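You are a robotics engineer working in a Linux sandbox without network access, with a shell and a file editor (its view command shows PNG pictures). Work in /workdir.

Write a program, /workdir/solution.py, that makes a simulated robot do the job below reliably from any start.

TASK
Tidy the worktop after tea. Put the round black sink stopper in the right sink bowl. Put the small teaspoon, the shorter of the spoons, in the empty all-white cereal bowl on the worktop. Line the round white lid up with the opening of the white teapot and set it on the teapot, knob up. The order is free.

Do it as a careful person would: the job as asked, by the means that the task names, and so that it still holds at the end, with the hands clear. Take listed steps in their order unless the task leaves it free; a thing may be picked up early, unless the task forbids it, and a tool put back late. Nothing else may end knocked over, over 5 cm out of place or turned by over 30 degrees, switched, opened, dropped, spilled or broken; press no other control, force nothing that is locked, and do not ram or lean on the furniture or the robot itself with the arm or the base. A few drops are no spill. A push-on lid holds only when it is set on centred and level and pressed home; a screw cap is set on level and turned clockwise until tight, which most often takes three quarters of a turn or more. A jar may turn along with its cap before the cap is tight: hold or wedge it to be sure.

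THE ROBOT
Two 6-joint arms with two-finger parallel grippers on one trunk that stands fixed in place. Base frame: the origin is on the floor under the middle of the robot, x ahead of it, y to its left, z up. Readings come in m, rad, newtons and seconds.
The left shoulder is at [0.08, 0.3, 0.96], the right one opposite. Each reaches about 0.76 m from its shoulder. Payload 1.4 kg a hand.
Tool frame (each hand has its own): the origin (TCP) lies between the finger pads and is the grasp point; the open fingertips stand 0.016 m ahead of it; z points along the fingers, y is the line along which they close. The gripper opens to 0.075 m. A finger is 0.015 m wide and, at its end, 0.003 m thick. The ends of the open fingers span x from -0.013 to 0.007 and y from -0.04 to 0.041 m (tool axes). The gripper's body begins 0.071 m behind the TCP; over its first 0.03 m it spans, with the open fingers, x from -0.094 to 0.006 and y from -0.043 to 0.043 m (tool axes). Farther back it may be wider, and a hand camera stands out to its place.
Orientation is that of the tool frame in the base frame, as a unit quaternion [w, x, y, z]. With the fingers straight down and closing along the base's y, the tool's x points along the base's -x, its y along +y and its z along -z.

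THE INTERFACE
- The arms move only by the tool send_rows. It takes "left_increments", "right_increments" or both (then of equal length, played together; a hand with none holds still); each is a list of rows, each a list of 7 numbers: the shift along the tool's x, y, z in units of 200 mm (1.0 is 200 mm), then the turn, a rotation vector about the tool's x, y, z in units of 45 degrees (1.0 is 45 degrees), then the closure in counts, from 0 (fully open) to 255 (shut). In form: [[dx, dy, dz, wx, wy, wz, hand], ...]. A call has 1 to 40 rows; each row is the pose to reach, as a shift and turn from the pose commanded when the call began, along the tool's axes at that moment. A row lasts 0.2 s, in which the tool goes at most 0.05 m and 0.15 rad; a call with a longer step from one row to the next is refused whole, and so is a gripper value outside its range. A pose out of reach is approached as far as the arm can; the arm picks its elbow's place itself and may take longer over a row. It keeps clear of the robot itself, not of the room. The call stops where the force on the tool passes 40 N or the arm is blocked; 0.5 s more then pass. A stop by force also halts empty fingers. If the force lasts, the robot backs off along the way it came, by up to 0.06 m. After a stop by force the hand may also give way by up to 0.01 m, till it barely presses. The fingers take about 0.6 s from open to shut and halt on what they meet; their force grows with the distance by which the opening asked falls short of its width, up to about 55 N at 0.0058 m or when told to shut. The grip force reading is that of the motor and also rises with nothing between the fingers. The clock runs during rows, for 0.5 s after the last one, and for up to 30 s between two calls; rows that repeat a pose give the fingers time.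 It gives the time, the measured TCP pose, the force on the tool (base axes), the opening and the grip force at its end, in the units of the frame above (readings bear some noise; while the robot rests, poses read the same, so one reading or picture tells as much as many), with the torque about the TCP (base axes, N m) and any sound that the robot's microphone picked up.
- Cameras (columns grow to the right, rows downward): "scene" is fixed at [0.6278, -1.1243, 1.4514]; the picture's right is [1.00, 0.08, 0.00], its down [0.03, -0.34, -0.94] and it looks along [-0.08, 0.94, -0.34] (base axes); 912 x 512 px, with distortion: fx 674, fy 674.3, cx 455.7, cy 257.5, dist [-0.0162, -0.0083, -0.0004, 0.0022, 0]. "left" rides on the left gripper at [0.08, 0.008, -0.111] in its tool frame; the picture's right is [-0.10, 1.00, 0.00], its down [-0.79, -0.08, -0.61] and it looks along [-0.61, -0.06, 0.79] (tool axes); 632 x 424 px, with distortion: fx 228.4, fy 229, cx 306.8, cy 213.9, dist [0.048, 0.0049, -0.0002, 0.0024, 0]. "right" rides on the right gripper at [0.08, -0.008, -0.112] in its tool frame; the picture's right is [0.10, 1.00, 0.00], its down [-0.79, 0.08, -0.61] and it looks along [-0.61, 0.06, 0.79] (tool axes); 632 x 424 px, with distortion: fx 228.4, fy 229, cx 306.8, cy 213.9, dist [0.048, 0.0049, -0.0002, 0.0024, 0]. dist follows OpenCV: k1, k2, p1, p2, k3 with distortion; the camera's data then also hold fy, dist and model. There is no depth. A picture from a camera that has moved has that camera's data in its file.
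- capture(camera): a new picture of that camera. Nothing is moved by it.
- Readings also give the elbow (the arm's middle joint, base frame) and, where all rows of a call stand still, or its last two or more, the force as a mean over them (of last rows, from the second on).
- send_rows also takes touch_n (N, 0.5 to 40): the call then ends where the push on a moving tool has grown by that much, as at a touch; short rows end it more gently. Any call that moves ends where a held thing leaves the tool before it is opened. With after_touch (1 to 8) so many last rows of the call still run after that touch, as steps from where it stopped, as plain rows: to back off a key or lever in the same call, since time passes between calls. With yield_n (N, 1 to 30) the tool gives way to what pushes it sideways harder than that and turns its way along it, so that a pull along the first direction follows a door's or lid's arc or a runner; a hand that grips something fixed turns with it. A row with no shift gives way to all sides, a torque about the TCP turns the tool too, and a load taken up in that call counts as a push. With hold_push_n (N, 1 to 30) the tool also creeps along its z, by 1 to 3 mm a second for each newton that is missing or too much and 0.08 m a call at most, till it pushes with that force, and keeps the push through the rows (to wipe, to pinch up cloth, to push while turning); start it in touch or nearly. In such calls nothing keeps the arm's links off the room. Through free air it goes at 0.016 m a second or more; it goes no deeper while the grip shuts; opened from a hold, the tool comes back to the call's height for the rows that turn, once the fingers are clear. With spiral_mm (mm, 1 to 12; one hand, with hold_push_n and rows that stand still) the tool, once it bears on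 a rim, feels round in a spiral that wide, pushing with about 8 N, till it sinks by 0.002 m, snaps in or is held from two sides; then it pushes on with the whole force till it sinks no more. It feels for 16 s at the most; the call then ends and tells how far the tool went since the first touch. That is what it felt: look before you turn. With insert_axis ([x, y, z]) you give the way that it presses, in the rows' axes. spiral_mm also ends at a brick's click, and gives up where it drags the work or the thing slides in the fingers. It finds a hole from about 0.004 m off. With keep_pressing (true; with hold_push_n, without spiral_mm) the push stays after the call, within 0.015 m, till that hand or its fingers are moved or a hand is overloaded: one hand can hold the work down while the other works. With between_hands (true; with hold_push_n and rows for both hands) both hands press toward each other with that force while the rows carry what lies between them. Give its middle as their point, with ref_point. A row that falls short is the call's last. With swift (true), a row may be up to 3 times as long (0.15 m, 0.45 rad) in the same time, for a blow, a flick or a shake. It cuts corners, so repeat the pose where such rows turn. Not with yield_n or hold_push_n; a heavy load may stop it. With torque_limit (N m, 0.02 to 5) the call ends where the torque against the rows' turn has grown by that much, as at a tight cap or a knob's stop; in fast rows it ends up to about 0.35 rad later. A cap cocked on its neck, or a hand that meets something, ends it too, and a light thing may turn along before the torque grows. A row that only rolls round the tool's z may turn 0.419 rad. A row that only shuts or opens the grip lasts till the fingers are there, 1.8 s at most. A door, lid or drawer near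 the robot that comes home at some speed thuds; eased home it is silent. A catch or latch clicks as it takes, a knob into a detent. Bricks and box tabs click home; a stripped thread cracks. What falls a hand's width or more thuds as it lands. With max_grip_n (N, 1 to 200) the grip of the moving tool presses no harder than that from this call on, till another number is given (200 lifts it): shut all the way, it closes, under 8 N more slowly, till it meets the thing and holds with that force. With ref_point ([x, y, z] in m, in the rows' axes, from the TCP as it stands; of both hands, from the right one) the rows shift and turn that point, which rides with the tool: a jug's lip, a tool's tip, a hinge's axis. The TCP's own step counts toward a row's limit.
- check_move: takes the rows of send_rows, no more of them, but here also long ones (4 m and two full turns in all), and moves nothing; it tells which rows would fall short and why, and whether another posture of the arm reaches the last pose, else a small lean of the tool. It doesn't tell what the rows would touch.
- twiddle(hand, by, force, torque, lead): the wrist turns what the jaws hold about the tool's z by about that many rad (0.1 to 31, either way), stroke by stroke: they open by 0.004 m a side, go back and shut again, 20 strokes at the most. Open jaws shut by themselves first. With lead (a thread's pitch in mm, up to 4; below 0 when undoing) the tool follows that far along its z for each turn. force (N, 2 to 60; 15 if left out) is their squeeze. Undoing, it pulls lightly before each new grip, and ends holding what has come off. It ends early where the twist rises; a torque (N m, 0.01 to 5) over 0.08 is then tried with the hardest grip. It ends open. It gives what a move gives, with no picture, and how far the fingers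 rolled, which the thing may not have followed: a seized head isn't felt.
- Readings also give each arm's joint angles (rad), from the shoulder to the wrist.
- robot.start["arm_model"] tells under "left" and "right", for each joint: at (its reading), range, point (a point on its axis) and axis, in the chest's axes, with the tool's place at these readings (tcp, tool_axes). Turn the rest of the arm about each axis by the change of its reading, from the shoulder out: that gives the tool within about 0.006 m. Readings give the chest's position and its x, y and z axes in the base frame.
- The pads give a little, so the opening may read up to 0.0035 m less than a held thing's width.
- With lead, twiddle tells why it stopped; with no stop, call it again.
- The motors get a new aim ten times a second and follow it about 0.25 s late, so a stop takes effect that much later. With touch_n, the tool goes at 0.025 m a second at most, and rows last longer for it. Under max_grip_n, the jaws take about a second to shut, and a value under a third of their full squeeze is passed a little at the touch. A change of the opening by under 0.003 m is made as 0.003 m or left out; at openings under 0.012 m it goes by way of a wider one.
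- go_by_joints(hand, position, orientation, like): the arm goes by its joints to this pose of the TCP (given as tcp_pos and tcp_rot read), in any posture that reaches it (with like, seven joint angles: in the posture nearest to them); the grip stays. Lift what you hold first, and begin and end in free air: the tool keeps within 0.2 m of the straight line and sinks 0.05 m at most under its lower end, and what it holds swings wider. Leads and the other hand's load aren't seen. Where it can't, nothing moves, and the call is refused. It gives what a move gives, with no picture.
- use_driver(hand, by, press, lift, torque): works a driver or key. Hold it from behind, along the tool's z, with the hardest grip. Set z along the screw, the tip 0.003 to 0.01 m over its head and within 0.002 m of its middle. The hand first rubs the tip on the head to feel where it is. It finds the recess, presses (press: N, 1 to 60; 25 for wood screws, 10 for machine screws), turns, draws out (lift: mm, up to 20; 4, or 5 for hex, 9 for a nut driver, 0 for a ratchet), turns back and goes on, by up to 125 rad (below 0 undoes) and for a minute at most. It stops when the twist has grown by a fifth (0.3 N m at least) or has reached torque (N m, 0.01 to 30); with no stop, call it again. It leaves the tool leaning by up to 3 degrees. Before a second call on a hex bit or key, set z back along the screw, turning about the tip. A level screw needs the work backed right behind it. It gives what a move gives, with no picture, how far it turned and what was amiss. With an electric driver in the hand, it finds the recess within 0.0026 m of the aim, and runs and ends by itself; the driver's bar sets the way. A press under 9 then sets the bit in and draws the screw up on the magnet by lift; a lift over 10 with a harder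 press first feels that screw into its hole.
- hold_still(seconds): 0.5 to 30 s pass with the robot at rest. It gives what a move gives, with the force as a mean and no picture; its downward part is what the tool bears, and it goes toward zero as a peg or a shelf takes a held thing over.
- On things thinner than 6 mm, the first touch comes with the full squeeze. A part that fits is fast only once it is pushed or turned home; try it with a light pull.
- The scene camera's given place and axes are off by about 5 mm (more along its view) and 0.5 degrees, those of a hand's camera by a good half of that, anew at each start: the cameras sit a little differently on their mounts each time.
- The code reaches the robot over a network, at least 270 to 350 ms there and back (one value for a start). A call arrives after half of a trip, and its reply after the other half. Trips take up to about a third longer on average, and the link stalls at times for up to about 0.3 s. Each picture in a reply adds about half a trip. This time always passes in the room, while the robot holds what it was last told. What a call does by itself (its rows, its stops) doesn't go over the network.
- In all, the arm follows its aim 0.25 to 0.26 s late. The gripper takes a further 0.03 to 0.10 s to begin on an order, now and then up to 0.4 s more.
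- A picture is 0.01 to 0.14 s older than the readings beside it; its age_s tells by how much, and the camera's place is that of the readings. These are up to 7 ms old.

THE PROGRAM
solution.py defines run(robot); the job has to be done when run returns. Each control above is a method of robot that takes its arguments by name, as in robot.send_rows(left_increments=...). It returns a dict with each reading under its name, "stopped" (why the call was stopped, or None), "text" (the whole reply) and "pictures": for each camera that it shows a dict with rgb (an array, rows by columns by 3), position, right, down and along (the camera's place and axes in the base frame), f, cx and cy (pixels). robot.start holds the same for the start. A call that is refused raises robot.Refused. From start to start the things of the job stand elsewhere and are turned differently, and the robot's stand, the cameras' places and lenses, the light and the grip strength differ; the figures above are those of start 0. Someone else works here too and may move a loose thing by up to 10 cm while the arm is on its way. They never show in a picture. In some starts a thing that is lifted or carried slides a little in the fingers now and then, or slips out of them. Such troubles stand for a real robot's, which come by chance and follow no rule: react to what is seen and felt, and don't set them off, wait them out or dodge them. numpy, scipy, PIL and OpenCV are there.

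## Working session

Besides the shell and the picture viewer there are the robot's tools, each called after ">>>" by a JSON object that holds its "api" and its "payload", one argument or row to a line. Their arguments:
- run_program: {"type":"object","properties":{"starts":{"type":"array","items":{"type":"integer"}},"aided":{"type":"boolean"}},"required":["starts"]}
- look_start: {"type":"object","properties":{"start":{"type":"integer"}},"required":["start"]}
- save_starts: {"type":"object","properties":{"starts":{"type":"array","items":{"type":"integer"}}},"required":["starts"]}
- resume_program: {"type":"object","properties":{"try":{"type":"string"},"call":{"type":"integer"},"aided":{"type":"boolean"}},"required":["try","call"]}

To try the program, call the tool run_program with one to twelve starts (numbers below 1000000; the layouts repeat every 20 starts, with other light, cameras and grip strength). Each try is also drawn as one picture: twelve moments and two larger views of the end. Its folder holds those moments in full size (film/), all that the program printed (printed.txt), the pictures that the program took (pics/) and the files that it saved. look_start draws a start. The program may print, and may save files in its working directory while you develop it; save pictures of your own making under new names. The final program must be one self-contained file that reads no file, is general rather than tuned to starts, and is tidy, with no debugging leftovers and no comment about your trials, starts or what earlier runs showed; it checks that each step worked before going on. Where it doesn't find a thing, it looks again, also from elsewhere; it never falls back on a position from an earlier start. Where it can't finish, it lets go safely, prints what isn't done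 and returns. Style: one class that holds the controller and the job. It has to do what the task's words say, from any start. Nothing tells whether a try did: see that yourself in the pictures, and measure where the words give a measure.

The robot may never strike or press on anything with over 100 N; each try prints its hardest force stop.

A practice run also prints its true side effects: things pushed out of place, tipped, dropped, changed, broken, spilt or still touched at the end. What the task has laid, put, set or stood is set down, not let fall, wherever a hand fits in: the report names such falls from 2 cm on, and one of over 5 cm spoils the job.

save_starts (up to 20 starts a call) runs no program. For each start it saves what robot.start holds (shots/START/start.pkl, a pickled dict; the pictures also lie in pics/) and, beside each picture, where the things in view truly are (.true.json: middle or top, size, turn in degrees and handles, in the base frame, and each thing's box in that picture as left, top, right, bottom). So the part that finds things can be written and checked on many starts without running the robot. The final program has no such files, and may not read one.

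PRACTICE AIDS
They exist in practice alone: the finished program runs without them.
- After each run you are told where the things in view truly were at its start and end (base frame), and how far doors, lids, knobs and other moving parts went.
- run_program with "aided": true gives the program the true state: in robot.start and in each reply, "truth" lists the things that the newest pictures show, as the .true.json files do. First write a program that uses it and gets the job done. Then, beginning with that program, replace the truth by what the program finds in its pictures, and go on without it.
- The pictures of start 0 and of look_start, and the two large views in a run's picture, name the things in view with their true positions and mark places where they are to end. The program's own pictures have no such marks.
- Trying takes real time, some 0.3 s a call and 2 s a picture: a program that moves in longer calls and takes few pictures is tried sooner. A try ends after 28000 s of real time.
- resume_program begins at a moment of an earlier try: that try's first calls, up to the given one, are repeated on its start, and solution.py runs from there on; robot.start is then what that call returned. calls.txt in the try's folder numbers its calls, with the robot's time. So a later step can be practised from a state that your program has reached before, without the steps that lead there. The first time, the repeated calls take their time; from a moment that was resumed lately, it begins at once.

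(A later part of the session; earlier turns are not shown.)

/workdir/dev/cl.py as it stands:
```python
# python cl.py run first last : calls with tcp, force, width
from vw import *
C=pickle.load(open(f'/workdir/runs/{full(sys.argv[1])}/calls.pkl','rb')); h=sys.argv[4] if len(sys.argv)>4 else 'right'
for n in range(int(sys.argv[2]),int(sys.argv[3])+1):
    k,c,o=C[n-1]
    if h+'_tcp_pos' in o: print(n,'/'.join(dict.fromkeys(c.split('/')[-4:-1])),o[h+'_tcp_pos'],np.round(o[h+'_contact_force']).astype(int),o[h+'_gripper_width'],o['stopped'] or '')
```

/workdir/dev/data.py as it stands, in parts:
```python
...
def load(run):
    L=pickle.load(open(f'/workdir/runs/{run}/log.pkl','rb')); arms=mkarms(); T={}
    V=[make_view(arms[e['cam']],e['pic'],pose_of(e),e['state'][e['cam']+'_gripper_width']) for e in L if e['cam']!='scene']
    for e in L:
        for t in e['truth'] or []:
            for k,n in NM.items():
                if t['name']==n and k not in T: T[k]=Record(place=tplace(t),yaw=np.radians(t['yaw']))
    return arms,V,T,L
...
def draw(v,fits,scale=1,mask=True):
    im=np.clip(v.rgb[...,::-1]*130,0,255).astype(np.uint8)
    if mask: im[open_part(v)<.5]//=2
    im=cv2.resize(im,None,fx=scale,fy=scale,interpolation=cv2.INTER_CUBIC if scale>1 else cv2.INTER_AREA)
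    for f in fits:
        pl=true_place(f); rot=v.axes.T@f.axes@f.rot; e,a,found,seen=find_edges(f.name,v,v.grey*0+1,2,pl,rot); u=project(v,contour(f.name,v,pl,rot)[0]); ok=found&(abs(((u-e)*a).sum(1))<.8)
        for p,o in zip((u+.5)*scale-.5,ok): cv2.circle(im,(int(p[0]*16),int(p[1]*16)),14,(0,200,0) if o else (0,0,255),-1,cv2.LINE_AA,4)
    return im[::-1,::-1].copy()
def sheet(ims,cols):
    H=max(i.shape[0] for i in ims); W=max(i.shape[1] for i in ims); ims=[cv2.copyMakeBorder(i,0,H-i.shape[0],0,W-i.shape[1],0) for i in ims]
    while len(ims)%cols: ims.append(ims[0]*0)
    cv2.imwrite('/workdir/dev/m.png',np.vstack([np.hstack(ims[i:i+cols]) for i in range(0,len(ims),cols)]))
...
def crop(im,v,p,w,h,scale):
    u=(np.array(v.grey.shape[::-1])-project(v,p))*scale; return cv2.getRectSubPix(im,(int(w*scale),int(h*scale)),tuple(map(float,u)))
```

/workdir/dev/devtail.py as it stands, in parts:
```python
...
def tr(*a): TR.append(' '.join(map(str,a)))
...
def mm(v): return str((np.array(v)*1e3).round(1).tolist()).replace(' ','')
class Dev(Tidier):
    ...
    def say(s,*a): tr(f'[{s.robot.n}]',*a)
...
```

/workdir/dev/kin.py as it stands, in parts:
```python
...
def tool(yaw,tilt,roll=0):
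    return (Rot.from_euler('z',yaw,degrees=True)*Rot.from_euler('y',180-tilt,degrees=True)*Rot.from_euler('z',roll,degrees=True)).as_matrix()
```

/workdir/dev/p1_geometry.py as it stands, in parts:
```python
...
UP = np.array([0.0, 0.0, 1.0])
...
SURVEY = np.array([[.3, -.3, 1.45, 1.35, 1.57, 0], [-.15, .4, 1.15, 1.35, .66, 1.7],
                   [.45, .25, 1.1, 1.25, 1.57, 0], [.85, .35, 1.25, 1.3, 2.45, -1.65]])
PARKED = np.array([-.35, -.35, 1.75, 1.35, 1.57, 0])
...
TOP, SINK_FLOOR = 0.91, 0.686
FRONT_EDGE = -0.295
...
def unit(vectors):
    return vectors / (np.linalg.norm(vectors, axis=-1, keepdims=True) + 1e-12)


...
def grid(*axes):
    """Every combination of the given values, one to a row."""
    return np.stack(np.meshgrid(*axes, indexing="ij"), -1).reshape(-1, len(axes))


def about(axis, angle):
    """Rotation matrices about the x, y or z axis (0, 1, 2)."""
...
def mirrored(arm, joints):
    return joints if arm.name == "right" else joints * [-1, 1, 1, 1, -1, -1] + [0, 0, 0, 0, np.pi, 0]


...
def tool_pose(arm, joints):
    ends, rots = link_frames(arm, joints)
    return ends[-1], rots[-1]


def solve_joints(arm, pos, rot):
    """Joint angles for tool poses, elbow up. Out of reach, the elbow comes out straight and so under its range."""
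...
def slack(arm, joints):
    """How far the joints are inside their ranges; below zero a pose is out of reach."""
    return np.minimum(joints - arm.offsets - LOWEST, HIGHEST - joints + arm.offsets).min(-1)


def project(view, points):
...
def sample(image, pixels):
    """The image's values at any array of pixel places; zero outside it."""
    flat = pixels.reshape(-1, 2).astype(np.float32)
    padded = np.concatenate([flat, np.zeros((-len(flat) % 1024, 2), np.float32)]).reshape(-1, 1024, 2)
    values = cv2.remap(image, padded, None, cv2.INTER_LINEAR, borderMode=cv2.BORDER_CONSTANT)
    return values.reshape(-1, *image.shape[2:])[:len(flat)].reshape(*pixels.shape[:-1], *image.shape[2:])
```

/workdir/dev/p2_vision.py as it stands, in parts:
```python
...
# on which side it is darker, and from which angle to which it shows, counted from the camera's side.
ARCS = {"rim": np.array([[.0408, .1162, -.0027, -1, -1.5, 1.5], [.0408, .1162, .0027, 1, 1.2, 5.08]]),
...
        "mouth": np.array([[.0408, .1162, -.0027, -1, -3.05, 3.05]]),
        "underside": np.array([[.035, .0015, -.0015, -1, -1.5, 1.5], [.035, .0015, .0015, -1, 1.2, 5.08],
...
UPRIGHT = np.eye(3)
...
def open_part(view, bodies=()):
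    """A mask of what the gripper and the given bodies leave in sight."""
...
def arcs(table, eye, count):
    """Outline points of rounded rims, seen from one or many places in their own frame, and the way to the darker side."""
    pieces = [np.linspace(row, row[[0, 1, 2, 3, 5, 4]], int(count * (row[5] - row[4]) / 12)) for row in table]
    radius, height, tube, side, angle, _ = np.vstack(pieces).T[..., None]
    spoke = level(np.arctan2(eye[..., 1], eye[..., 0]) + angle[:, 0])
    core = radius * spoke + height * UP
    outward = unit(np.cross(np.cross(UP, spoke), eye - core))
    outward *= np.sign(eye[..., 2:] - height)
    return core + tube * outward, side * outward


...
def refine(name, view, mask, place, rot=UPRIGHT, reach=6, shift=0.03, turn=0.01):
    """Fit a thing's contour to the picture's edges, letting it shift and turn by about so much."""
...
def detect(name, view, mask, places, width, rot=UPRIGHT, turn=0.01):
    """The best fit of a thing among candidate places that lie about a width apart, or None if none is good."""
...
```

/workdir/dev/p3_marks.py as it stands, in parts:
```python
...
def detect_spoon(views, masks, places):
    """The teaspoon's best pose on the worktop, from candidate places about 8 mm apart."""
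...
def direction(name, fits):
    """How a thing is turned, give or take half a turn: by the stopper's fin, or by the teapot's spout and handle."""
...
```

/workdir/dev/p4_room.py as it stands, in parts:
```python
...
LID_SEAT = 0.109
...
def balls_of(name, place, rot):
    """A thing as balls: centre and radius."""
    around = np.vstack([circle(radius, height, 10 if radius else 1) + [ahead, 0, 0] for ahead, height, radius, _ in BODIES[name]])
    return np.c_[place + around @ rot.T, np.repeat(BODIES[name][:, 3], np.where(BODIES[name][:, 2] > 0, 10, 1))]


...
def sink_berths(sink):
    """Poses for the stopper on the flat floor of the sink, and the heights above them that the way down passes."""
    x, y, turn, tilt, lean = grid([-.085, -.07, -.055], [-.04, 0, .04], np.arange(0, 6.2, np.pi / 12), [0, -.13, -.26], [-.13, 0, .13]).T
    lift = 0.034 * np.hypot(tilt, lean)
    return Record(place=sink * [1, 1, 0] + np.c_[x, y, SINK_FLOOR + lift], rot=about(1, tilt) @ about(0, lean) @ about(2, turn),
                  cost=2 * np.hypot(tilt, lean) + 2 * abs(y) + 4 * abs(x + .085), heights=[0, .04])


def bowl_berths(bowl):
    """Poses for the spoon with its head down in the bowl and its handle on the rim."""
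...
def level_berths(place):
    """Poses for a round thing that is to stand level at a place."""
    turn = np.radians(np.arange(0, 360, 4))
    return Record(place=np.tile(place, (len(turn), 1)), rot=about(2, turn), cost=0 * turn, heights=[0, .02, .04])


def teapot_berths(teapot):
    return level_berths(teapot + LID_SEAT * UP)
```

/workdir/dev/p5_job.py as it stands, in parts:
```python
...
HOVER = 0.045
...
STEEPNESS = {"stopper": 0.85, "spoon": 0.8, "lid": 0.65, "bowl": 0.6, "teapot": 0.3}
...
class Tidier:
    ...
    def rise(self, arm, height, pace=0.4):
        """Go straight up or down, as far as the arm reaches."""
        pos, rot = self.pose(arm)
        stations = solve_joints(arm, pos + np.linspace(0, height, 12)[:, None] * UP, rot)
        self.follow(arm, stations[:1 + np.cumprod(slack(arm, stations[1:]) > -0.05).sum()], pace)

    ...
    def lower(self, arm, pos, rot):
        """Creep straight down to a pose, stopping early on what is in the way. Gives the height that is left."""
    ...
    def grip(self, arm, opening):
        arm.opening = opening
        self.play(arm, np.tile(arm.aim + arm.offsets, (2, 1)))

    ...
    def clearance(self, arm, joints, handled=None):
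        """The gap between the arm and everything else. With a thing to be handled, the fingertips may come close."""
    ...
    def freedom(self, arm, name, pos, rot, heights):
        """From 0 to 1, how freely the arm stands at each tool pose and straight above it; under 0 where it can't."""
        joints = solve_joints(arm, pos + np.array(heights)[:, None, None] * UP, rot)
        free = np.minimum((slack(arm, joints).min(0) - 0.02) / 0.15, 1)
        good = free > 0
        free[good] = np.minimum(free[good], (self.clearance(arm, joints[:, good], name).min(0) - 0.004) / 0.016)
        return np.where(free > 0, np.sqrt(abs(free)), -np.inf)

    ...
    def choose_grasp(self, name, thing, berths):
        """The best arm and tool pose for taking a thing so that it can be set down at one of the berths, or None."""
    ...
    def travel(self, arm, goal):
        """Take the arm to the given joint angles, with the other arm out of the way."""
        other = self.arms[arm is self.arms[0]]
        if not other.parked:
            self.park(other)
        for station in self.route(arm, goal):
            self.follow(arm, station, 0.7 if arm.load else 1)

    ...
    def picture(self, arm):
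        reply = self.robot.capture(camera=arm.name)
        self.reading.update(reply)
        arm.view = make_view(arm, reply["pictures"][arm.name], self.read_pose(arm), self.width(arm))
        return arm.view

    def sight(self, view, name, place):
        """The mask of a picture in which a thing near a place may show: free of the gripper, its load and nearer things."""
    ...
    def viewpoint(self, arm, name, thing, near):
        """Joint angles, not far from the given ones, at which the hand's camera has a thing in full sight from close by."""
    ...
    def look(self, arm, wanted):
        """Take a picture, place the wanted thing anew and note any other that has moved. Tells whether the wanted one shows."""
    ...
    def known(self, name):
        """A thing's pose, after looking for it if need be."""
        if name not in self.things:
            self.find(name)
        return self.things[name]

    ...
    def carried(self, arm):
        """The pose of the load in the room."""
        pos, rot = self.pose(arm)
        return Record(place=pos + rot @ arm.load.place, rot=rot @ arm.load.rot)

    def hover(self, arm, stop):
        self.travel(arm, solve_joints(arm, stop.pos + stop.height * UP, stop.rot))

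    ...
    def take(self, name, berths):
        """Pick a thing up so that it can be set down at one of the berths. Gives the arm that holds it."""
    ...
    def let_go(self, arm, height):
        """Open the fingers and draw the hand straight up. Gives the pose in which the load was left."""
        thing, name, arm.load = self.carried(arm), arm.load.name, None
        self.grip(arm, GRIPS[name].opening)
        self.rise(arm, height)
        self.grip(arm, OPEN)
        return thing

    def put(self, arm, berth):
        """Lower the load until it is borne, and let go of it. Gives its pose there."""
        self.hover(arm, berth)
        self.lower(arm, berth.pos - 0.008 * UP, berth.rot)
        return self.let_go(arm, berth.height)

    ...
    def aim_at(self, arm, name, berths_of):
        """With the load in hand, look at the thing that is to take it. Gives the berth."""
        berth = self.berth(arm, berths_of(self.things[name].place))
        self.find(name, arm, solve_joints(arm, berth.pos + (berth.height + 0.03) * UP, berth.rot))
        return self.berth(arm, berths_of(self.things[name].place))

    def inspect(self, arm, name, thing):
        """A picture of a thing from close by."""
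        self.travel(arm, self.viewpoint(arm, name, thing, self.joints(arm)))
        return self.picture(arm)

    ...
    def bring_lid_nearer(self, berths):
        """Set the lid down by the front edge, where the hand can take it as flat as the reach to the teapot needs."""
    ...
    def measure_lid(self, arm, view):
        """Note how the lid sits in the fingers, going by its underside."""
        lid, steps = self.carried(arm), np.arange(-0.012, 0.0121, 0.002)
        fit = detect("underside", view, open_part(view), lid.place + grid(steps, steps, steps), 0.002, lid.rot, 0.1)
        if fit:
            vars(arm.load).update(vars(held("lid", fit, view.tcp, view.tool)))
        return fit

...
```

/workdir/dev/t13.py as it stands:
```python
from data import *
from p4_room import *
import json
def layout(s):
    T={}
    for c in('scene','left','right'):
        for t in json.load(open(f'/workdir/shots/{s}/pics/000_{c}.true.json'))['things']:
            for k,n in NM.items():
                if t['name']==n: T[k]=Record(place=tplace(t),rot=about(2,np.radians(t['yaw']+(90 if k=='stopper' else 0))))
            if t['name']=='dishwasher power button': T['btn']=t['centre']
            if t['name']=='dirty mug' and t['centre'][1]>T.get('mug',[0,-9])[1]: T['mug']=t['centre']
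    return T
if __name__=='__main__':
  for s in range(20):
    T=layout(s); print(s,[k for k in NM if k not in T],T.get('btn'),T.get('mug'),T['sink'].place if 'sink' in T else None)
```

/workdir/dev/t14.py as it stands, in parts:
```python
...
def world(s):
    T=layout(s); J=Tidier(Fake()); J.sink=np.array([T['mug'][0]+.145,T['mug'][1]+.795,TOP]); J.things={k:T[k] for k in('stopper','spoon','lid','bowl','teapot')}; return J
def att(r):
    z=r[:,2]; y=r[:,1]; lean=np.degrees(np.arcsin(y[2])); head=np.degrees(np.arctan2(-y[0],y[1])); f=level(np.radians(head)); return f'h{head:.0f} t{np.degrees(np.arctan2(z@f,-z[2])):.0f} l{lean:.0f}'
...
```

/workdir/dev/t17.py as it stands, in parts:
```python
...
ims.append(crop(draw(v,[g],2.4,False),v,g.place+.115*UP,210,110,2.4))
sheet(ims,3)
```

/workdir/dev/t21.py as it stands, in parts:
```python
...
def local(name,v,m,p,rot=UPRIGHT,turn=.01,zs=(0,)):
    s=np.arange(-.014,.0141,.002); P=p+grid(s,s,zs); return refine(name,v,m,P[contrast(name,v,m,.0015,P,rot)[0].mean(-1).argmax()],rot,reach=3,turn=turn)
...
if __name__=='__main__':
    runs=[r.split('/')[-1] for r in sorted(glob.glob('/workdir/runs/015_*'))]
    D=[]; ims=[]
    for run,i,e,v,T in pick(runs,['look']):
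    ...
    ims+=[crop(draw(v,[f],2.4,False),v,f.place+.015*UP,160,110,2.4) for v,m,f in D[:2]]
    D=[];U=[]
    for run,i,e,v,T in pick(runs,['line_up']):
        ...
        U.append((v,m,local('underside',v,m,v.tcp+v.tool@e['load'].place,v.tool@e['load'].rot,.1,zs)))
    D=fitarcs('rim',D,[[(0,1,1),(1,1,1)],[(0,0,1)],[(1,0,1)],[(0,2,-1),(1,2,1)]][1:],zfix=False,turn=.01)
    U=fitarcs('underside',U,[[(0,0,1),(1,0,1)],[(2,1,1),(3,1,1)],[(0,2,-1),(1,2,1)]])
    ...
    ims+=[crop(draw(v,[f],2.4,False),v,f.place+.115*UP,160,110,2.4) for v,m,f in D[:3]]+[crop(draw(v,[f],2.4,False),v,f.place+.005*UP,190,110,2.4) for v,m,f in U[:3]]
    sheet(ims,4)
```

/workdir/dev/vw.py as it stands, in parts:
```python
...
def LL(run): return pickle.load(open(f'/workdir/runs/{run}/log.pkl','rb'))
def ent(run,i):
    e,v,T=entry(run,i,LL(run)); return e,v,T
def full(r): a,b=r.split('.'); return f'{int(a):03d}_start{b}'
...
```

View /workdir/dev/m.png

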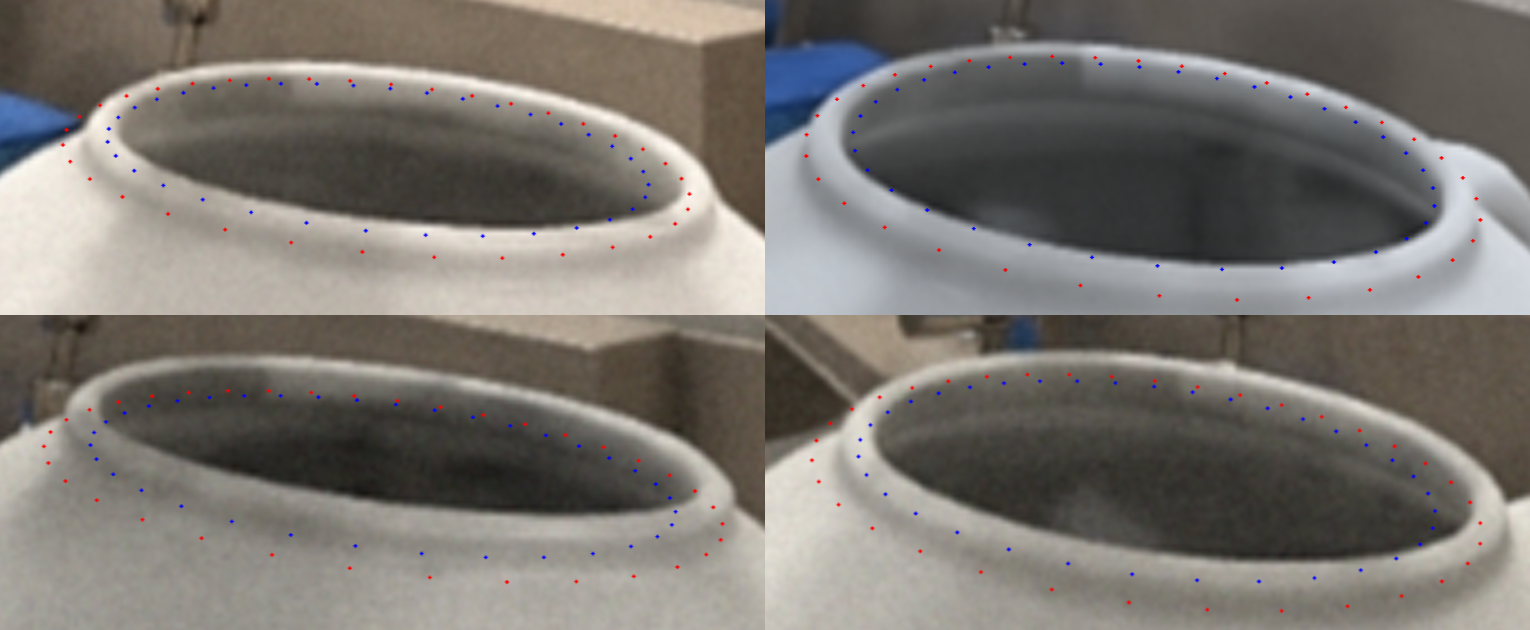

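```bash
cd /workdir/dev; sed -i 's|int(count \* (row\[5\] - row\[4\]) / 12)|int(count * (row[5] - row[4]) / 8)|' p2_vision.py; python - <<'E'
import re
s=open('t21.py').read()
i=s.index("    D=[]; ims=[]"); j=s.index("    D=[];U=[]")
s=s[:i]+"    ims=[]\n"+s[j:]
s=s.replace("[[(0,1,1),(1,1,1)],[(0,0,1)],[(1,0,1)],[(0,2,-1),(1,2,1)]][1:],zfix=False","[[(0,0,1)],[(0,1,1)]],zfix=False")
s=s.replace("sorted(glob.glob('/workdir/runs/015_*'))","sorted(sum((glob.glob(f'/workdir/runs/0{n}_*') for n in sys.argv[1:]),[]))")
s=s.replace("sheet(ims,4)","sheet(ims,3)")
open('t21.py','w').write(s)
E
python t21.py 15
```

```text
rim [ 41.44 116.23] 0.15
rim [ 41.65 116.12] 0.16
rim [ 41.6  116.11] 0.21
underside [35.08  7.62  1.44] 0.28
underside [35.12  7.63  1.43] 0.28
underside [35.11  7.68  1.41] 0.27
rim q0.79 lid q0.74 [ 4.5 -1.2  0.6] [ 6.  -1.8  2.2] rel in cam [-1.   1.4 -1.6] [-0.006 -0.008] [0.152 0.094] 11
rim q0.65 lid q0.78 [-12.4   2.4  -0.4] [-11.2   2.2   1.3] rel in cam [-0.9  0.9 -1.8] [-0.004 -0.004] [0.112 0.095] 9
rim q0.77 lid q0.79 [-10.5  -0.8   2.8] [-8.4 -2.1  4.3] rel in cam [-1.3  2.1 -1.4] [-0.004 -0.009] [0.181 0.077] 12
rim q0.80 lid q0.74 [-8.9 -2.6  1.4] [-7.8 -2.4  2.8] rel in cam [-0.9  0.7 -1.4] [-0.005 -0.005] [0.101 0.128] 10
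```

```bash
cd /workdir/dev; sed -i 's/ARCS = {"rim": np.array(\[\[.0408, .1162, -.0027, -1, -1.5, 1.5\]/ARCS = {"rim": np.array([[.0416, .1162, -.0027, -1, -1.5, 1.5]/; s/"mouth": np.array(\[\[.0408/"mouth": np.array([[.0416/' p2_vision.py; grep -n "ARCS = " -A5 p2_vision.py; python - <<'E' && echo ok
from t21 import *
ims=[]
ARCS['seam']=np.array([[.0412,.0095,.0015,1,-1.5,1.5]])
for r,i in(('15.0',25),('15.1',26),('15.12',30)):
    e,v,T=ent(full(r),i); p=e['placed']['lid'].place; m=open_part(v)
    f=refine('lid',v,m,p,reach=4,shift=.003,turn=.05); g=refine('seam',v,m,p,reach=4,shift=.003,turn=.05); h=local('rim',v,m,p-LID_SEAT*UP)
    print(f'lid q{f.quality:.2f}',f.place-p,f.rot[:2,2],f'seam q{g.quality:.2f}',g.place-p,g.rot[:2,2],f'rim q{h.quality:.2f}')
    ims.append(crop(draw(v,[f],3.5,False),v,p+.02*UP,150,85,3.5))
    ims.append(crop(draw(v,[g],3.5,False),v,p+.02*UP,150,85,3.5))
sheet(ims[::2]+ims[1::2],3)
E
```

```text
9:ARCS = {"rim": np.array([[.0416, .1162, -.0027, -1, -1.5, 1.5], [.0408, .1162, .0027, 1, 1.2, 5.08]]),
10-        "dish": np.array([[.0213, .0123, 0, -1, -3.05, 3.05], [.0379, .016, 0, 1, -3.05, 3.05]]),
11-        "mouth": np.array([[.0416, .1162, -.0027, -1, -3.05, 3.05]]),
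12-        "underside": np.array([[.035, .0015, -.0015, -1, -1.5, 1.5], [.035, .0015, .0015, -1, 1.2, 5.08],
13-                               [.0412, .0076, .0015, -1, .6, 1.8], [.0412, .0076, .0015, -1, -1.8, -.6]])}
14-DARK = ("stopper", "sink", "worktop", "fingers", "underside", "dish")
lid q0.46 [-0.001 -0.001 -0.   ] [0.102 0.08 ] seam q0.94 [-0.    -0.001  0.001] [0.014 0.01 ] rim q0.07
lid q0.18 [0.009 0.002 0.003] [ 0.087 -0.065] seam q0.13 [-0.005  0.002  0.   ] [ 0.085 -0.016] rim q0.14
lid q0.29 [ 0.002 -0.002 -0.   ] [0.097 0.088] seam q0.92 [ 0.002 -0.003  0.001] [0.013 0.013] rim q0.26
ok
```

View /workdir/dev/m.png

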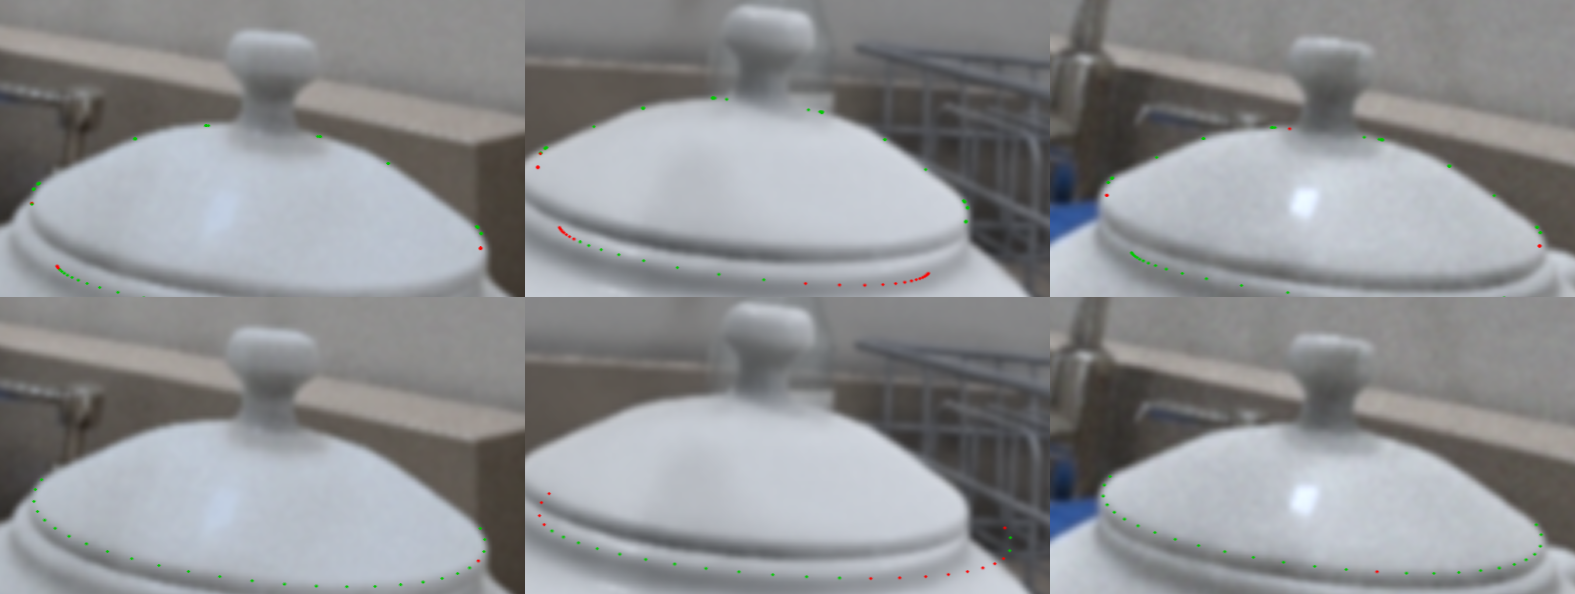

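```bash
cd /workdir/dev; cat > t22.py <<'E'
from t21 import *
for run in [r.split('/')[-1] for n in sys.argv[1:] for r in sorted(glob.glob(f'/workdir/runs/0{n}_*'))]:
    print(run); ld=None
    for i,e in enumerate(LL(run)):
        if not e['tag'].startswith('fit_lid') or e['tag'].endswith('look'): continue
        e,v,T=ent(run,i); m=open_part(v); tl=np.array(T['lid']['centre']); out=''
        if e['load']:
            p,R=v.tcp+v.tool@e['load'].place,v.tool@e['load'].rot
            g=local('underside',v,m,p,R,.1,np.arange(-.006,.0061,.002)); out=f'carried {((p+.02*R[:,2]-tl)*1e3).round(1)} fit q{g.quality:.2f} {((g.place+.02*g.rot[:,2]-tl)*1e3).round(1)}'
        else:
            ARCS['seam']=np.array([[.0412,.0095,.0015,1,-1.5,1.5]]); p=e['placed']['lid'].place
            g=local('seam',v,m,p,zs=(-.002,0,.002)); out=f'placed {((p+.02*UP-tl)*1e3).round(1)} fit q{g.quality:.2f} {((g.place+.02*UP-tl)*1e3).round(1)}'
        print(i,e['tag'][8:],tl,T['lid']['tilt'],v.motors.round(2),out)
E
python t22.py 15
```

```text
015_start0
21 line_up [ 0.671 -0.027  1.085] 11 [0.37 0.85 0.59 0.45 1.39 0.02] carried [ 3.8 -3.4  6.6] fit q0.74 [ 5.9 -2.   2.3]
22  [ 0.701 -0.012  1.07 ] 3 [0.37 0.86 0.78 0.11 1.38 0.05] carried [ 4.9 -1.1  3. ] fit q0.84 [ 4.9 -1.3  3. ]
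23  [ 0.703 -0.011  1.039] 0 [ 0.37  0.82  1.01 -0.13  1.38  0.05] carried [ 5.4 -1.   2.1] fit q0.05 [-12.7 -14.3   6. ]
24  [ 0.703 -0.011  1.039] 0 [0.37 0.84 0.81 0.04 1.37 0.05] placed [ 5.7 -0.9  2.1] fit q0.62 [3.7 1.2 3. ]
25  [ 0.703 -0.011  1.039] 0 [0.36 0.71 0.84 0.32 1.37 0.02] placed [ 5.7 -0.9  2.1] fit q0.86 [ 5.2 -2.3  3. ]
015_start1
22 line_up [ 0.622 -0.084  1.098] 9 [ 0.29  0.43  1.26  0.14  1.22 -0.07] carried [-9.9  1.5  0.6] fit q0.79 [-11.4   2.1   1.4]
23  [ 0.649 -0.065  1.079] 1 [0.62 0.81 0.83 0.18 2.63 0.3 ] carried [-9.9  1.6  1.4] fit q0.77 [-11.5   1.1   1.4]
24  [ 0.65  -0.061  1.039] 0 [0.62 0.8  1.   0.01 2.64 0.31] carried [-9.7 -0.4  0.7] fit q0.02 [-12.9  -1.    5.1]
25  [ 0.652 -0.061  1.039] 0 [0.62 0.82 0.82 0.17 2.64 0.31] placed [-11.6  -0.3   0.7] fit q0.25 [-19.6   0.2   0.7]
26  [ 0.652 -0.061  1.039] 0 [0.68 0.95 0.31 0.88 2.64 0.6 ] placed [-11.6  -0.3   0.7] fit q0.84 [-6.5  4.4  5.4]
015_start12
21 line_up [0.625 0.037 1.076] 12 [0.57 0.66 0.95 0.23 1.66 0.06] carried [-11.4  -4.3   4. ] fit q0.77 [-8.7 -2.3  4.3]
22  [0.647 0.051 1.07 ] 2 [ 0.38  0.82  0.85  0.03  0.87 -0.11] carried [-8.9 -3.8  2.9] fit q0.79 [-8.9 -3.7  3.1]
23  [0.654 0.051 1.046] 1 [ 0.38  0.82  0.98 -0.15  0.86 -0.1 ] carried [-9.4 -3.1  2.6] fit q0.04 [-7.6 -3.2  6.1]
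26 line_up [0.625 0.018 1.092] 10 [ 0.39  0.7   0.84  0.32  1.04 -0.16] carried [-8.1 -2.8  2.8] fit q0.72 [-7.9 -2.6  2.9]
27  [0.65  0.041 1.056] 4 [ 0.47  0.68  1.12 -0.11  1.29 -0.03] carried [-9.6 -0.1  4.6] fit q0.53 [-9.7 -0.2  4.7]
28  [0.651 0.043 1.039] 1 [ 0.47  0.67  1.27 -0.31  1.29 -0.02] carried [-9.4 -1.2  3.4] fit q0.08 [-22.  -16.8   9.4]
29  [0.651 0.043 1.039] 0 [ 0.47  0.66  1.15 -0.14  1.29 -0.02] placed [-9.2 -1.   3.4] fit q0.34 [-10.   -4.8   0.7]
30  [0.651 0.043 1.039] 0 [ 0.46  0.53  1.13  0.17  1.29 -0.06] placed [-9.2 -1.   3.4] fit q0.89 [-7.7 -3.7  4.2]
015_start6
```

```bash
cd /workdir/dev; python - <<'E'
from t14 import att
from vw import *
C=pickle.load(open('/workdir/runs/012_start0/calls.pkl','rb'))
for k,c,o in C[-4:]:
    print(c[-30:],o.get('right_tcp_pos'),o.get('right_gripper_width'),o.get('right_grasp_force'),o['stopped'],[(t['centre'],t['yaw'],t['tilt']) for t in o.get('truth') or [] if t['name']=='teaspoon'])
for run in ['012_start0','012_start3','015_start0','015_start1','015_start6','015_start12']:
    C=pickle.load(open(f'/workdir/runs/{run}/calls.pkl','rb'))
    for n,(k,c,o) in enumerate(C):
        if c.startswith('stow_spoon') and 'take/grip' in c and o['right_gripper_width']<.01:
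            w,x,y,z=o['right_tcp_rot']; R=Rotation.from_quat([x,y,z,w]).as_matrix(); print(run,att(R),o['right_tcp_pos'],o['right_grasp_force'],[q[2].get('right_gripper_width') for q in C[n:n+6]])
E
```

```text
on/take/lower/lower/nudge/play [0.5281, -0.2103, 0.9304] 0.0264 0.2 None [([0.532, -0.207, 0.917], -73.0, 0)]
on/take/lower/lower/nudge/play [0.528, -0.2099, 0.9304] 0.0264 0.2 None [([0.532, -0.207, 0.917], -73.0, 0)]
stow_spoon/take/grip/grip/play [0.5287, -0.2091, 0.9309] 0.005 55.1 None [([0.535, -0.207, 0.918], -85.0, 14)]
ow_spoon/take/rise/follow/play [0.5293, -0.2097, 0.9717] 0.0 38.8 stopped in row 8 (right hand): the held thing left the tool; the commanded pose is now the measured one [([0.538, -0.197, 0.917], -84.0, 0)]
012_start0 h91 t37 l-10 [0.5287, -0.2091, 0.9309] 55.1 [0.005, 0.0]
012_start3 h66 t16 l-0 [0.4273, -0.2147, 0.9299] 60.1 [0.005, 0.005, 0.005, 0.005, None, 0.005]
015_start0 h90 t37 l-10 [0.5269, -0.2123, 0.9288] 54.9 [0.0018, 0.0016, None, 0.0016, 0.0016, None]
015_start1 h41 t57 l0 [0.3956, -0.2678, 0.932] 56.5 [0.0048, 0.0048, None, 0.0048, 0.0048, None]
015_start6 h93 t25 l-13 [0.4713, -0.266, 0.9303] 59.0 [0.004, 0.0016, None, 0.0016, 0.0016, None]
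015_start12 h57 t19 l-1 [0.3625, -0.1477, 0.9316] 58.5 [0.0055, 0.0055, None, 0.0055, 0.0055, None]
```

```bash
cd /workdir/dev; cat > ed.py <<'E'
class Ed:
    def __init__(s,f): s.f=f'/workdir/dev/{f}.py'; s.s=open(s.f).read()
    def sub(s,a,b):
        assert s.s.count(a)==1,(s.s.count(a),a); s.s=s.s.replace(a,b); return s
    def between(s,a,b,new):
        i=s.s.index(a); j=s.s.index(b,i) if b else len(s.s); s.s=s.s[:i]+new+s.s[j:]; return s
    def save(s): compile(s.s,s.f,'exec'); open(s.f,'w').write(s.s)
E
python - <<'E'
from ed import Ed
e=Ed('p4_room')
e.between('# Where the fingers take','LID_SEAT','''# Where the fingers take each thing: how far along it, the height of the lowest fingertip corner, how far from the
# TCP, the opening to come with, and the widths that show a good hold. Then the tool's attitudes to try, as heading,
# tilt and lean in degrees, the best tilt, and how much it costs to be askew, off that tilt and leaning.
GRIPS = {
    "stopper": Record(ahead=0, height=.003, depth=.016, opening=.024, widths=(.0007, .006), tilt=10, costs=(4, .5, 4),
                      attitudes=grid([-15, 0, 15, 165, 180, 195], np.arange(-15, 36, 10), [-12, 0, 12])),
    "spoon": Record(ahead=-.003, height=-.001, depth=.008, opening=.026, widths=(.0007, .008), tilt=15, costs=(3, .5, 40),
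                    attitudes=grid([-24, -12, 0, 12, 24, 156, 168, 180, 192, 204], np.arange(-25, 66, 10), [-20, -10, -5, 0, 5, 10, 20])),
    "lid": Record(ahead=0, height=.026, depth=.006, opening=.05, widths=(.014, .022), tilt=82, costs=(0, 12, 0),
                  attitudes=grid(np.arange(0, 360, 10), [10, 25, 40, 55, 66, 74, 78, 82, 86], [0]))}
''')
e.between('    skew = 0 if','def flat','''    faults = np.c_[np.sin(heading), tilt - np.radians(grip.tilt), lean]
    return Record(pos=thing.place + pos @ thing.rot.T, rot=thing.rot @ rot, cost=faults ** 2 @ grip.costs)


def held(name, thing, pos, rot):
    """A thing's pose in the frame of a tool that takes it. The pads bring it to their middle, and square a spoon up."""
    load = Record(name=name, place=(thing.place - pos) @ rot * [1, 0, 1], rot=rot.T @ thing.rot)
    if name == "spoon":
        length = unit(load.rot[:, 0] * [1, 0, 1])
        width = np.array([0, np.sign(load.rot[1, 1]), 0])
        load.rot = np.c_[length, width, np.cross(length, width)]
    return load


''')
e.sub('LID_SEAT = 0.109','LID_SEAT = 0.11').save()
e=Ed('p2_vision')
e.between('# Edges of the teapot','DARK =','''# Round edges: radius and height of a ring, how far the edge lies outside that ring, on which side it is darker,
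# and from which angle to which it shows, counted from the camera's side. They are the stopper's dish, the teapot's
# mouth from above and its rim from the side, the lid from below, and the seam under the lid on the teapot.
ARCS = {"dish": np.array([[.0213, .0123, 0, -1, -3.05, 3.05], [.0379, .016, 0, 1, -3.05, 3.05]]),
        "mouth": np.array([[.0416, .1162, -.0027, -1, -3.05, 3.05]]),
        "rim": np.array([[.0416, .1162, -.0027, -1, -1.5, 1.5], [.0408, .1162, .0027, 1, 1.2, 5.08]]),
        "underside": np.array([[.0351, .0015, -.0014, -1, -1.5, 1.5], [.0351, .0015, .0014, -1, 1.2, 5.08],
                               [.0412, .0076, .0015, -1, .6, 1.8], [.0412, .0076, .0015, -1, -1.8, -.6]]),
        "seam": np.array([[.0412, .0095, .0015, 1, -1.6, 1.6]])}
''').save()
e=Ed('p5_job')
e.sub('''def agreed(''','''def pinpoint(name, view, mask, place, rot=UPRIGHT, turn=0.01):
    """The fit of fine edges within about a centimetre of a place, or None."""
    steps = np.arange(-0.012, 0.0121, 0.002)
    return detect(name, view, mask, place + grid(steps, steps, steps[2:-2]), 0.0015, rot, turn)


def agreed(''')
e.sub('''    def freedom(self, arm, name, pos, rot, heights):
        """From 0 to 1, how freely the arm stands at each tool pose and straight above it; under 0 where it can't."""
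        joints = solve_joints(arm, pos + np.array(heights)[:, None, None] * UP, rot)
        free = np.minimum((slack(arm, joints).min(0) - 0.02) / 0.15, 1)
        good = free > 0
        free[good] = np.minimum(free[good], (self.clearance(arm, joints[:, good], name).min(0) - 0.004) / 0.016)
        return np.where(free > 0, np.sqrt(abs(free)), -np.inf)
''','''    def ease(self, arm, name, pos, rot, heights):
        """How freely the arm stands at each tool pose and straight above it, and how near it is; -inf where it can't.

        With the load already in hand, tighter poses will do than while the grasp is being chosen."""
        joints, leeway = solve_joints(arm, pos + np.array(heights)[:, None, None] * UP, rot), 0.25 if arm.load else 0
        free = np.minimum((slack(arm, joints).min(0) - 0.02) / 0.15, 1)
        good = free > -leeway
        free[good] = np.minimum(free[good], (self.clearance(arm, joints[:, good], name).min(0) - 0.004) / 0.016)
        detour = np.linalg.norm(joints[-1] - self.joints(arm), axis=1)
        return np.where(free > -leeway, 2 * np.sign(free) * np.sqrt(abs(free)) - 0.1 * detour, -np.inf)
''')
e.sub('merit = 2 * self.freedom(arm, load.name,','merit = self.ease(arm, load.name,')
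e.sub('''            detour = np.linalg.norm(solve_joints(arm, ways.pos, ways.rot) - self.joints(arm), axis=1)
            merit = 2 * self.freedom(arm, name, ways.pos, ways.rot, [0, HOVER / 2, HOVER]) - ways.cost - 0.1 * detour
''','''            merit = self.ease(arm, name, ways.pos, ways.rot, [0, HOVER / 2, HOVER]) - ways.cost
''')
e.sub('option.merit + 1.9 <','option.merit + 1.7 <')
e.sub('''        other = self.arms[arm is self.arms[0]]
        if not other.parked:''','''        other = self.arms[arm is self.arms[0]]
        if slack(arm, goal) < -0.05:
            raise RuntimeError("a pose is out of reach")
        if not other.parked:''')
e.between('    def viewpoint(','    def look(','''    def viewpoint(self, arm, name, thing, near):
        """Joint angles, not far from the given ones, at which the hand's camera has a thing in full sight from close by."""
        view, balls = Record(**{**vars(arm.view), "opening": self.width(arm)}), balls_of(name, thing.place, thing.rot)
        middle, mask = balls[:, :3].mean(0), self.sight(view, name, view.pos)
        outline = balls[:, :3] + (balls[:, 3:] + 0.012) * unit(balls[:, :3] - middle)
        best = np.array([near, mirrored(arm, PARKED)])
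        for spread in (0.5, 0.3, 0.15, 0.08):
            joints = self.random.choice(best, 2500) + spread * self.random.normal(size=(2500, 6)) * [.5, .7, .7, 1, 1, 1]
            joints = np.vstack([best, joints])
            joints = joints[slack(arm, joints) > 0.03]
            pos, rot = tool_pose(arm, joints)
            seen = sample(mask, project(view, view.tcp + (outline - pos[:, None]) @ rot @ view.tool.T)).mean(1)
            ray = pos + rot @ view.seat - middle
            cost = (0.6 * np.linalg.norm(joints - near, axis=1) + 8 * (1 - seen) + 8 * np.maximum(STEEPNESS[name] - unit(ray)[:, 2], 0)
                    + 10 * np.maximum(np.linalg.norm(ray, axis=1) - 0.2, 0))
            order = np.argsort(cost)[:800]
            cost = cost[order] + 500 * np.maximum(0.03 - self.clearance(arm, joints[order]), 0)
            best = joints[order[np.argsort(cost)[:25]]]
        if self.clearance(arm, best[0]) < 0.02:
            raise RuntimeError(f"there is no room to look at the {name}")
        return best[0]

    def spot(self, name, view, mask, places, step):
        """A thing's pose from one picture, or None."""
        if name == "spoon":
            spoon = detect_spoon([view], [mask], places)
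            return spoon if spoon.quality > 0.3 else None
        fit = detect(name, view, mask, places, step)
        if name == "stopper" and (fit or len(places) < 100):
            dish = pinpoint("dish", view, mask, fit.place * [1, 1, 0] + TOP * UP if fit else places.mean(0))
            fit = dish if dish and dish.quality > 0.55 else fit
        if fit and abs(fit.place[2] - TOP) < 0.015:
            ray = unit(fit.place - view.pos)
            return Record(place=fit.place + 0.5 * ray * ray[2] * (TOP - fit.place[2]), rot=direction(name, [fit]), quality=fit.quality)

''')
e.sub('''        arm.load.place[1], arm.load.origin = 0, grasp
''','''        arm.load.origin = grasp
''')
e.between('    def inspect(','    def bring_lid','''    def confirm(self, arm, name, thing, shows):
        """Make sure that a thing lies where it was left, looking from other places if the first picture doesn't show it."""
        for start in (self.joints(arm), *mirrored(arm, SURVEY[::2])):
            self.travel(arm, self.viewpoint(arm, name, thing, start))
            if shows(self.picture(arm)):
                return
        raise RuntimeError(f"the {name} does not show in its place")

    # The job

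    def stow_stopper(self):
        berths = sink_berths(self.sink)
        arm = self.take("stopper", berths)
        self.picture(arm)
        stopper = self.put(arm, self.berth(arm, berths))
        floor = np.r_[stopper.place[:2], SINK_FLOOR]
        self.confirm(arm, "stopper", stopper, lambda view: pinpoint("dish", view, open_part(view), floor, turn=0.03))

    def stow_spoon(self):
        arm = self.take("spoon", bowl_berths(self.known("bowl").place))
        self.picture(arm)
        self.put(arm, self.aim_at(arm, "bowl", bowl_berths))
        self.confirm(arm, "bowl", self.things["bowl"], lambda view: True)

''')
e.between('    def measure_lid(','    def attempt(','''    def measure_lid(self, arm, view):
        """Note how the lid sits in the fingers, going by its underside."""
        lid = self.carried(arm)
        fit = pinpoint("underside", view, open_part(view), lid.place, lid.rot, 0.1)
        if fit:
            arm.load.place, arm.load.rot = (fit.place - view.tcp) @ view.tool, view.tool.T @ fit.rot
        return fit

    def peep(self, arm, berth):
        """A picture from a little behind a berth on the teapot, with the camera just above the rim."""
        for back in (0.05, 0.07, 0.09):
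            joints = solve_joints(arm, berth.pos + 0.055 * UP - back * berth.rot[:, 2], berth.rot @ about(1, 0.15))
            if slack(arm, joints) > 0:
                break
        self.travel(arm, joints)
        return self.picture(arm)

    def line_up(self, arm):
        """Measure the teapot's rim and the lid in one picture, and hold the lid over the opening. Gives the berth."""
        for _ in range(4):
            berth = self.berth(arm, teapot_berths(self.things["teapot"].place))
            view, teapot = self.peep(arm, berth), self.things["teapot"]
            self.measure_lid(arm, view)
            rim = pinpoint("rim", view, self.sight(view, "teapot", view.pos), teapot.place)
            if rim and rim.quality > 0.5:
                teapot.place = rim.place
                break
            self.aim_at(arm, "teapot", teapot_berths)
        turn = Record(**vars(level_berths(teapot.place + LID_SEAT * UP)))
        turn.cost = np.linalg.norm(turn.rot @ arm.load.rot.T - berth.rot, axis=(1, 2)) * 10
        berth = self.berth(arm, turn)
        self.hover(arm, berth)
        self.measure_lid(arm, self.picture(arm))
        berth.pos = turn.place[0] - berth.rot @ arm.load.place
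        return berth

    def fit_lid(self):
        berths = teapot_berths(self.known("teapot").place)
        if not self.choose_grasp("lid", self.known("lid"), berths):
            self.bring_lid_nearer(berths)
        arm = self.take("lid", berths)
        self.aim_at(arm, "teapot", teapot_berths)
        for allowance in (0.003, 0.004, 0.005, 0.005):
            berth = self.line_up(arm)
            if self.lower(arm, berth.pos - 0.004 * UP, berth.rot) < 0.004 + allowance:
                break
            self.rise(arm, berth.height)
        else:
            raise RuntimeError("the lid does not go into the teapot's opening")
        self.placed["lid"] = self.let_go(arm, berth.height)
        view = self.peep(arm, berth)
        self.seam = pinpoint("seam", view, open_part(view), self.things["teapot"].place + LID_SEAT * UP, turn=0.05)

''')
e.save()
e=Ed('devtail')
e.sub('''    def attempt(s''','''    def fit_lid(s):
        super().fit_lid(); f=s.seam; s.say('seam',*((f'q{f.quality:.2f}',mm(f.place-s.things['teapot'].place-LID_SEAT*UP),f.rot[:2,2]) if f else ('MISSED',)))
    def attempt(s''')
e.sub('def run(robot):','''_pin=pinpoint
def pinpoint(name,view,mask,place,*a,**k):
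    f=_pin(name,view,mask,place,*a,**k)
    if name=='rim' or (name=='dish' and place[2]<.8): tr('     ',name,*((f'q{f.quality:.2f}',mm(f.place-place)) if f else ('MISSED',)))
    return f
def run(robot):''').save()
E
python t14.py; python - <<'E'
from t14 import *
J=world(6); J.things.pop('spoon'); J.things.pop('stopper'); b=teapot_berths(J.things['teapot'].place)
for d in (.045,.055,.065,.075):
    print(d,[ (lambda g: (y,round(g.merit,1),att(g.rot)) if g else None)(J.choose_grasp('lid',Record(place=np.array([J.sink[0]+FRONT_EDGE+d,y,TOP]),rot=UPRIGHT),b)) for y in(-.3,-.2,-.1,0,.1)])
E
```

```text
0 sto l 3.4 [h-22 t15 l-12 > h75 t15 l-12] 1s | spo r 2.0 [h83 t45 l-5 > h15 t63 l0] 0s | lid r 3.4 [h44 t82 l0 > h26 t82 l0] 0s
1 sto l 3.7 [h-41 t15 l0 > h90 t15 l0] 0s | spo r 3.1 [h45 t55 l0 > h-0 t35 l0] 0s | lid r 3.4 [h6 t82 l0 > h30 t82 l0] 0s
2 sto l 3.3 [h-25 t15 l-12 > h75 t15 l-12] 1s | spo r 2.3 [h-70 t35 l0 > h-0 t62 l0] 0s | lid r 3.4 [h47 t78 l0 > h26 t78 l0] 0s
3 sto l 3.6 [h-95 t5 l0 > h-75 t5 l0] 0s | spo r 3.6 [h67 t25 l0 > h-0 t58 l0] 0s | lid r 3.4 [h27 t82 l0 > h24 t82 l0] 0s
4 sto l 3.4 [h18 t15 l-12 > h75 t15 l-12] 1s | spo r 3.5 [h-53 t25 l0 > h15 t58 l0] 0s | lid r 3.4 [h32 t82 l0 > h26 t82 l0] 0s
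5 sto l 3.4 [h1 t15 l-12 > h75 t15 l-12] 1s | spo r 2.8 [h-9 t65 l0 > h15 t45 l0] 0s | lid r 3.4 [h51 t82 l0 > h28 t82 l0] 0s
6 sto l 2.4 [h-33 t5 l12 > h-88 t14 l19] 2s | spo r 2.7 [h82 t35 l0 > h-0 t62 l0] 0s | lid NONE 0s
7 sto l 3.4 [h11 t15 l-12 > h75 t15 l-12] 1s | spo r 3.5 [h35 t25 l0 > h15 t58 l0] 0s | lid l 3.4 [h-46 t82 l0 > h-28 t82 l0] 0s
8 sto l 3.3 [h44 t-5 l-12 > h75 t-5 l-12] 1s | spo r 3.1 [h76 t35 l0 > h15 t62 l0] 0s | lid r 3.4 [h29 t82 l0 > h28 t82 l0] 0s
9 sto l 3.6 [h-82 t15 l0 > h-75 t15 l0] 0s | spo r 3.6 [h14 t25 l0 > h-0 t58 l0] 0s | lid r 3.4 [h-21 t78 l0 > h30 t78 l0] 0s
10 sto l 3.3 [h107 t-5 l-12 > h75 t-5 l-12] 1s | spo r 3.5 [h61 t25 l0 > h-0 t58 l0] 0s | lid r 3.2 [h29 t86 l0 > h26 t86 l0] 0s
11 sto l 3.3 [h99 t-5 l-12 > h75 t-5 l-12] 1s | spo r 3.6 [h21 t25 l0 > h-0 t58 l0] 0s | lid r 3.4 [h34 t82 l0 > h28 t82 l0] 0s
12 sto l 3.5 [h95 t-5 l0 > h75 t-5 l0] 0s | spo r 3.6 [h59 t25 l0 > h15 t58 l0] 0s | lid l 3.4 [h15 t82 l0 > h-30 t82 l0] 0s
13 sto l 3.4 [h25 t15 l-12 > h75 t15 l-12] 1s | spo r 1.1 [h29 t65 l-5 > h-5 t47 l14] 0s | lid r 3.4 [h47 t82 l0 > h28 t82 l0] 0s
14 sto l 3.3 [h-85 t-5 l12 > h-75 t-5 l12] 1s | spo r 2.6 [h-39 t65 l0 > h15 t45 l0] 0s | lid r 3.4 [h38 t82 l0 > h30 t82 l0] 0s
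15 sto l 3.3 [h-84 t5 l12 > h-90 t5 l12] 1s | spo r 3.6 [h29 t25 l0 > h-0 t58 l0] 0s | lid r 3.4 [h23 t82 l0 > h26 t82 l0] 0s
16 sto l 3.6 [h-84 t15 l0 > h90 t15 l0] 0s | spo r 3.5 [h79 t25 l0 > h15 t58 l0] 0s | lid r 2.8 [h2 t74 l0 > h32 t74 l0] 0s
17 sto l 2.5 [h86 t5 l-12 > h90 t5 l-19] 2s | spo r 2.5 [h-67 t35 l5 > h-0 t60 l0] 0s | lid r 3.4 [h54 t82 l0 > h26 t82 l0] 0s
18 sto l 3.3 [h-35 t15 l-12 > h75 t15 l-12] 1s | spo r 2.6 [h102 t15 l-5 > h-0 t54 l0] 0s | lid r 3.4 [h47 t82 l0 > h26 t82 l0] 0s
19 sto l 3.4 [h54 t-5 l-12 > h75 t-5 l-12] 1s | spo r 2.7 [h-8 t45 l0 > h15 t65 l0] 1s | lid l 3.4 [h-29 t82 l0 > h-28 t82 l0] 0s
0.045 [None, None, None, None, None]
0.055 [None, None, None, None, None]
0.065 [None, None, None, None, None]
0.075 [None, None, None, None, None]
```

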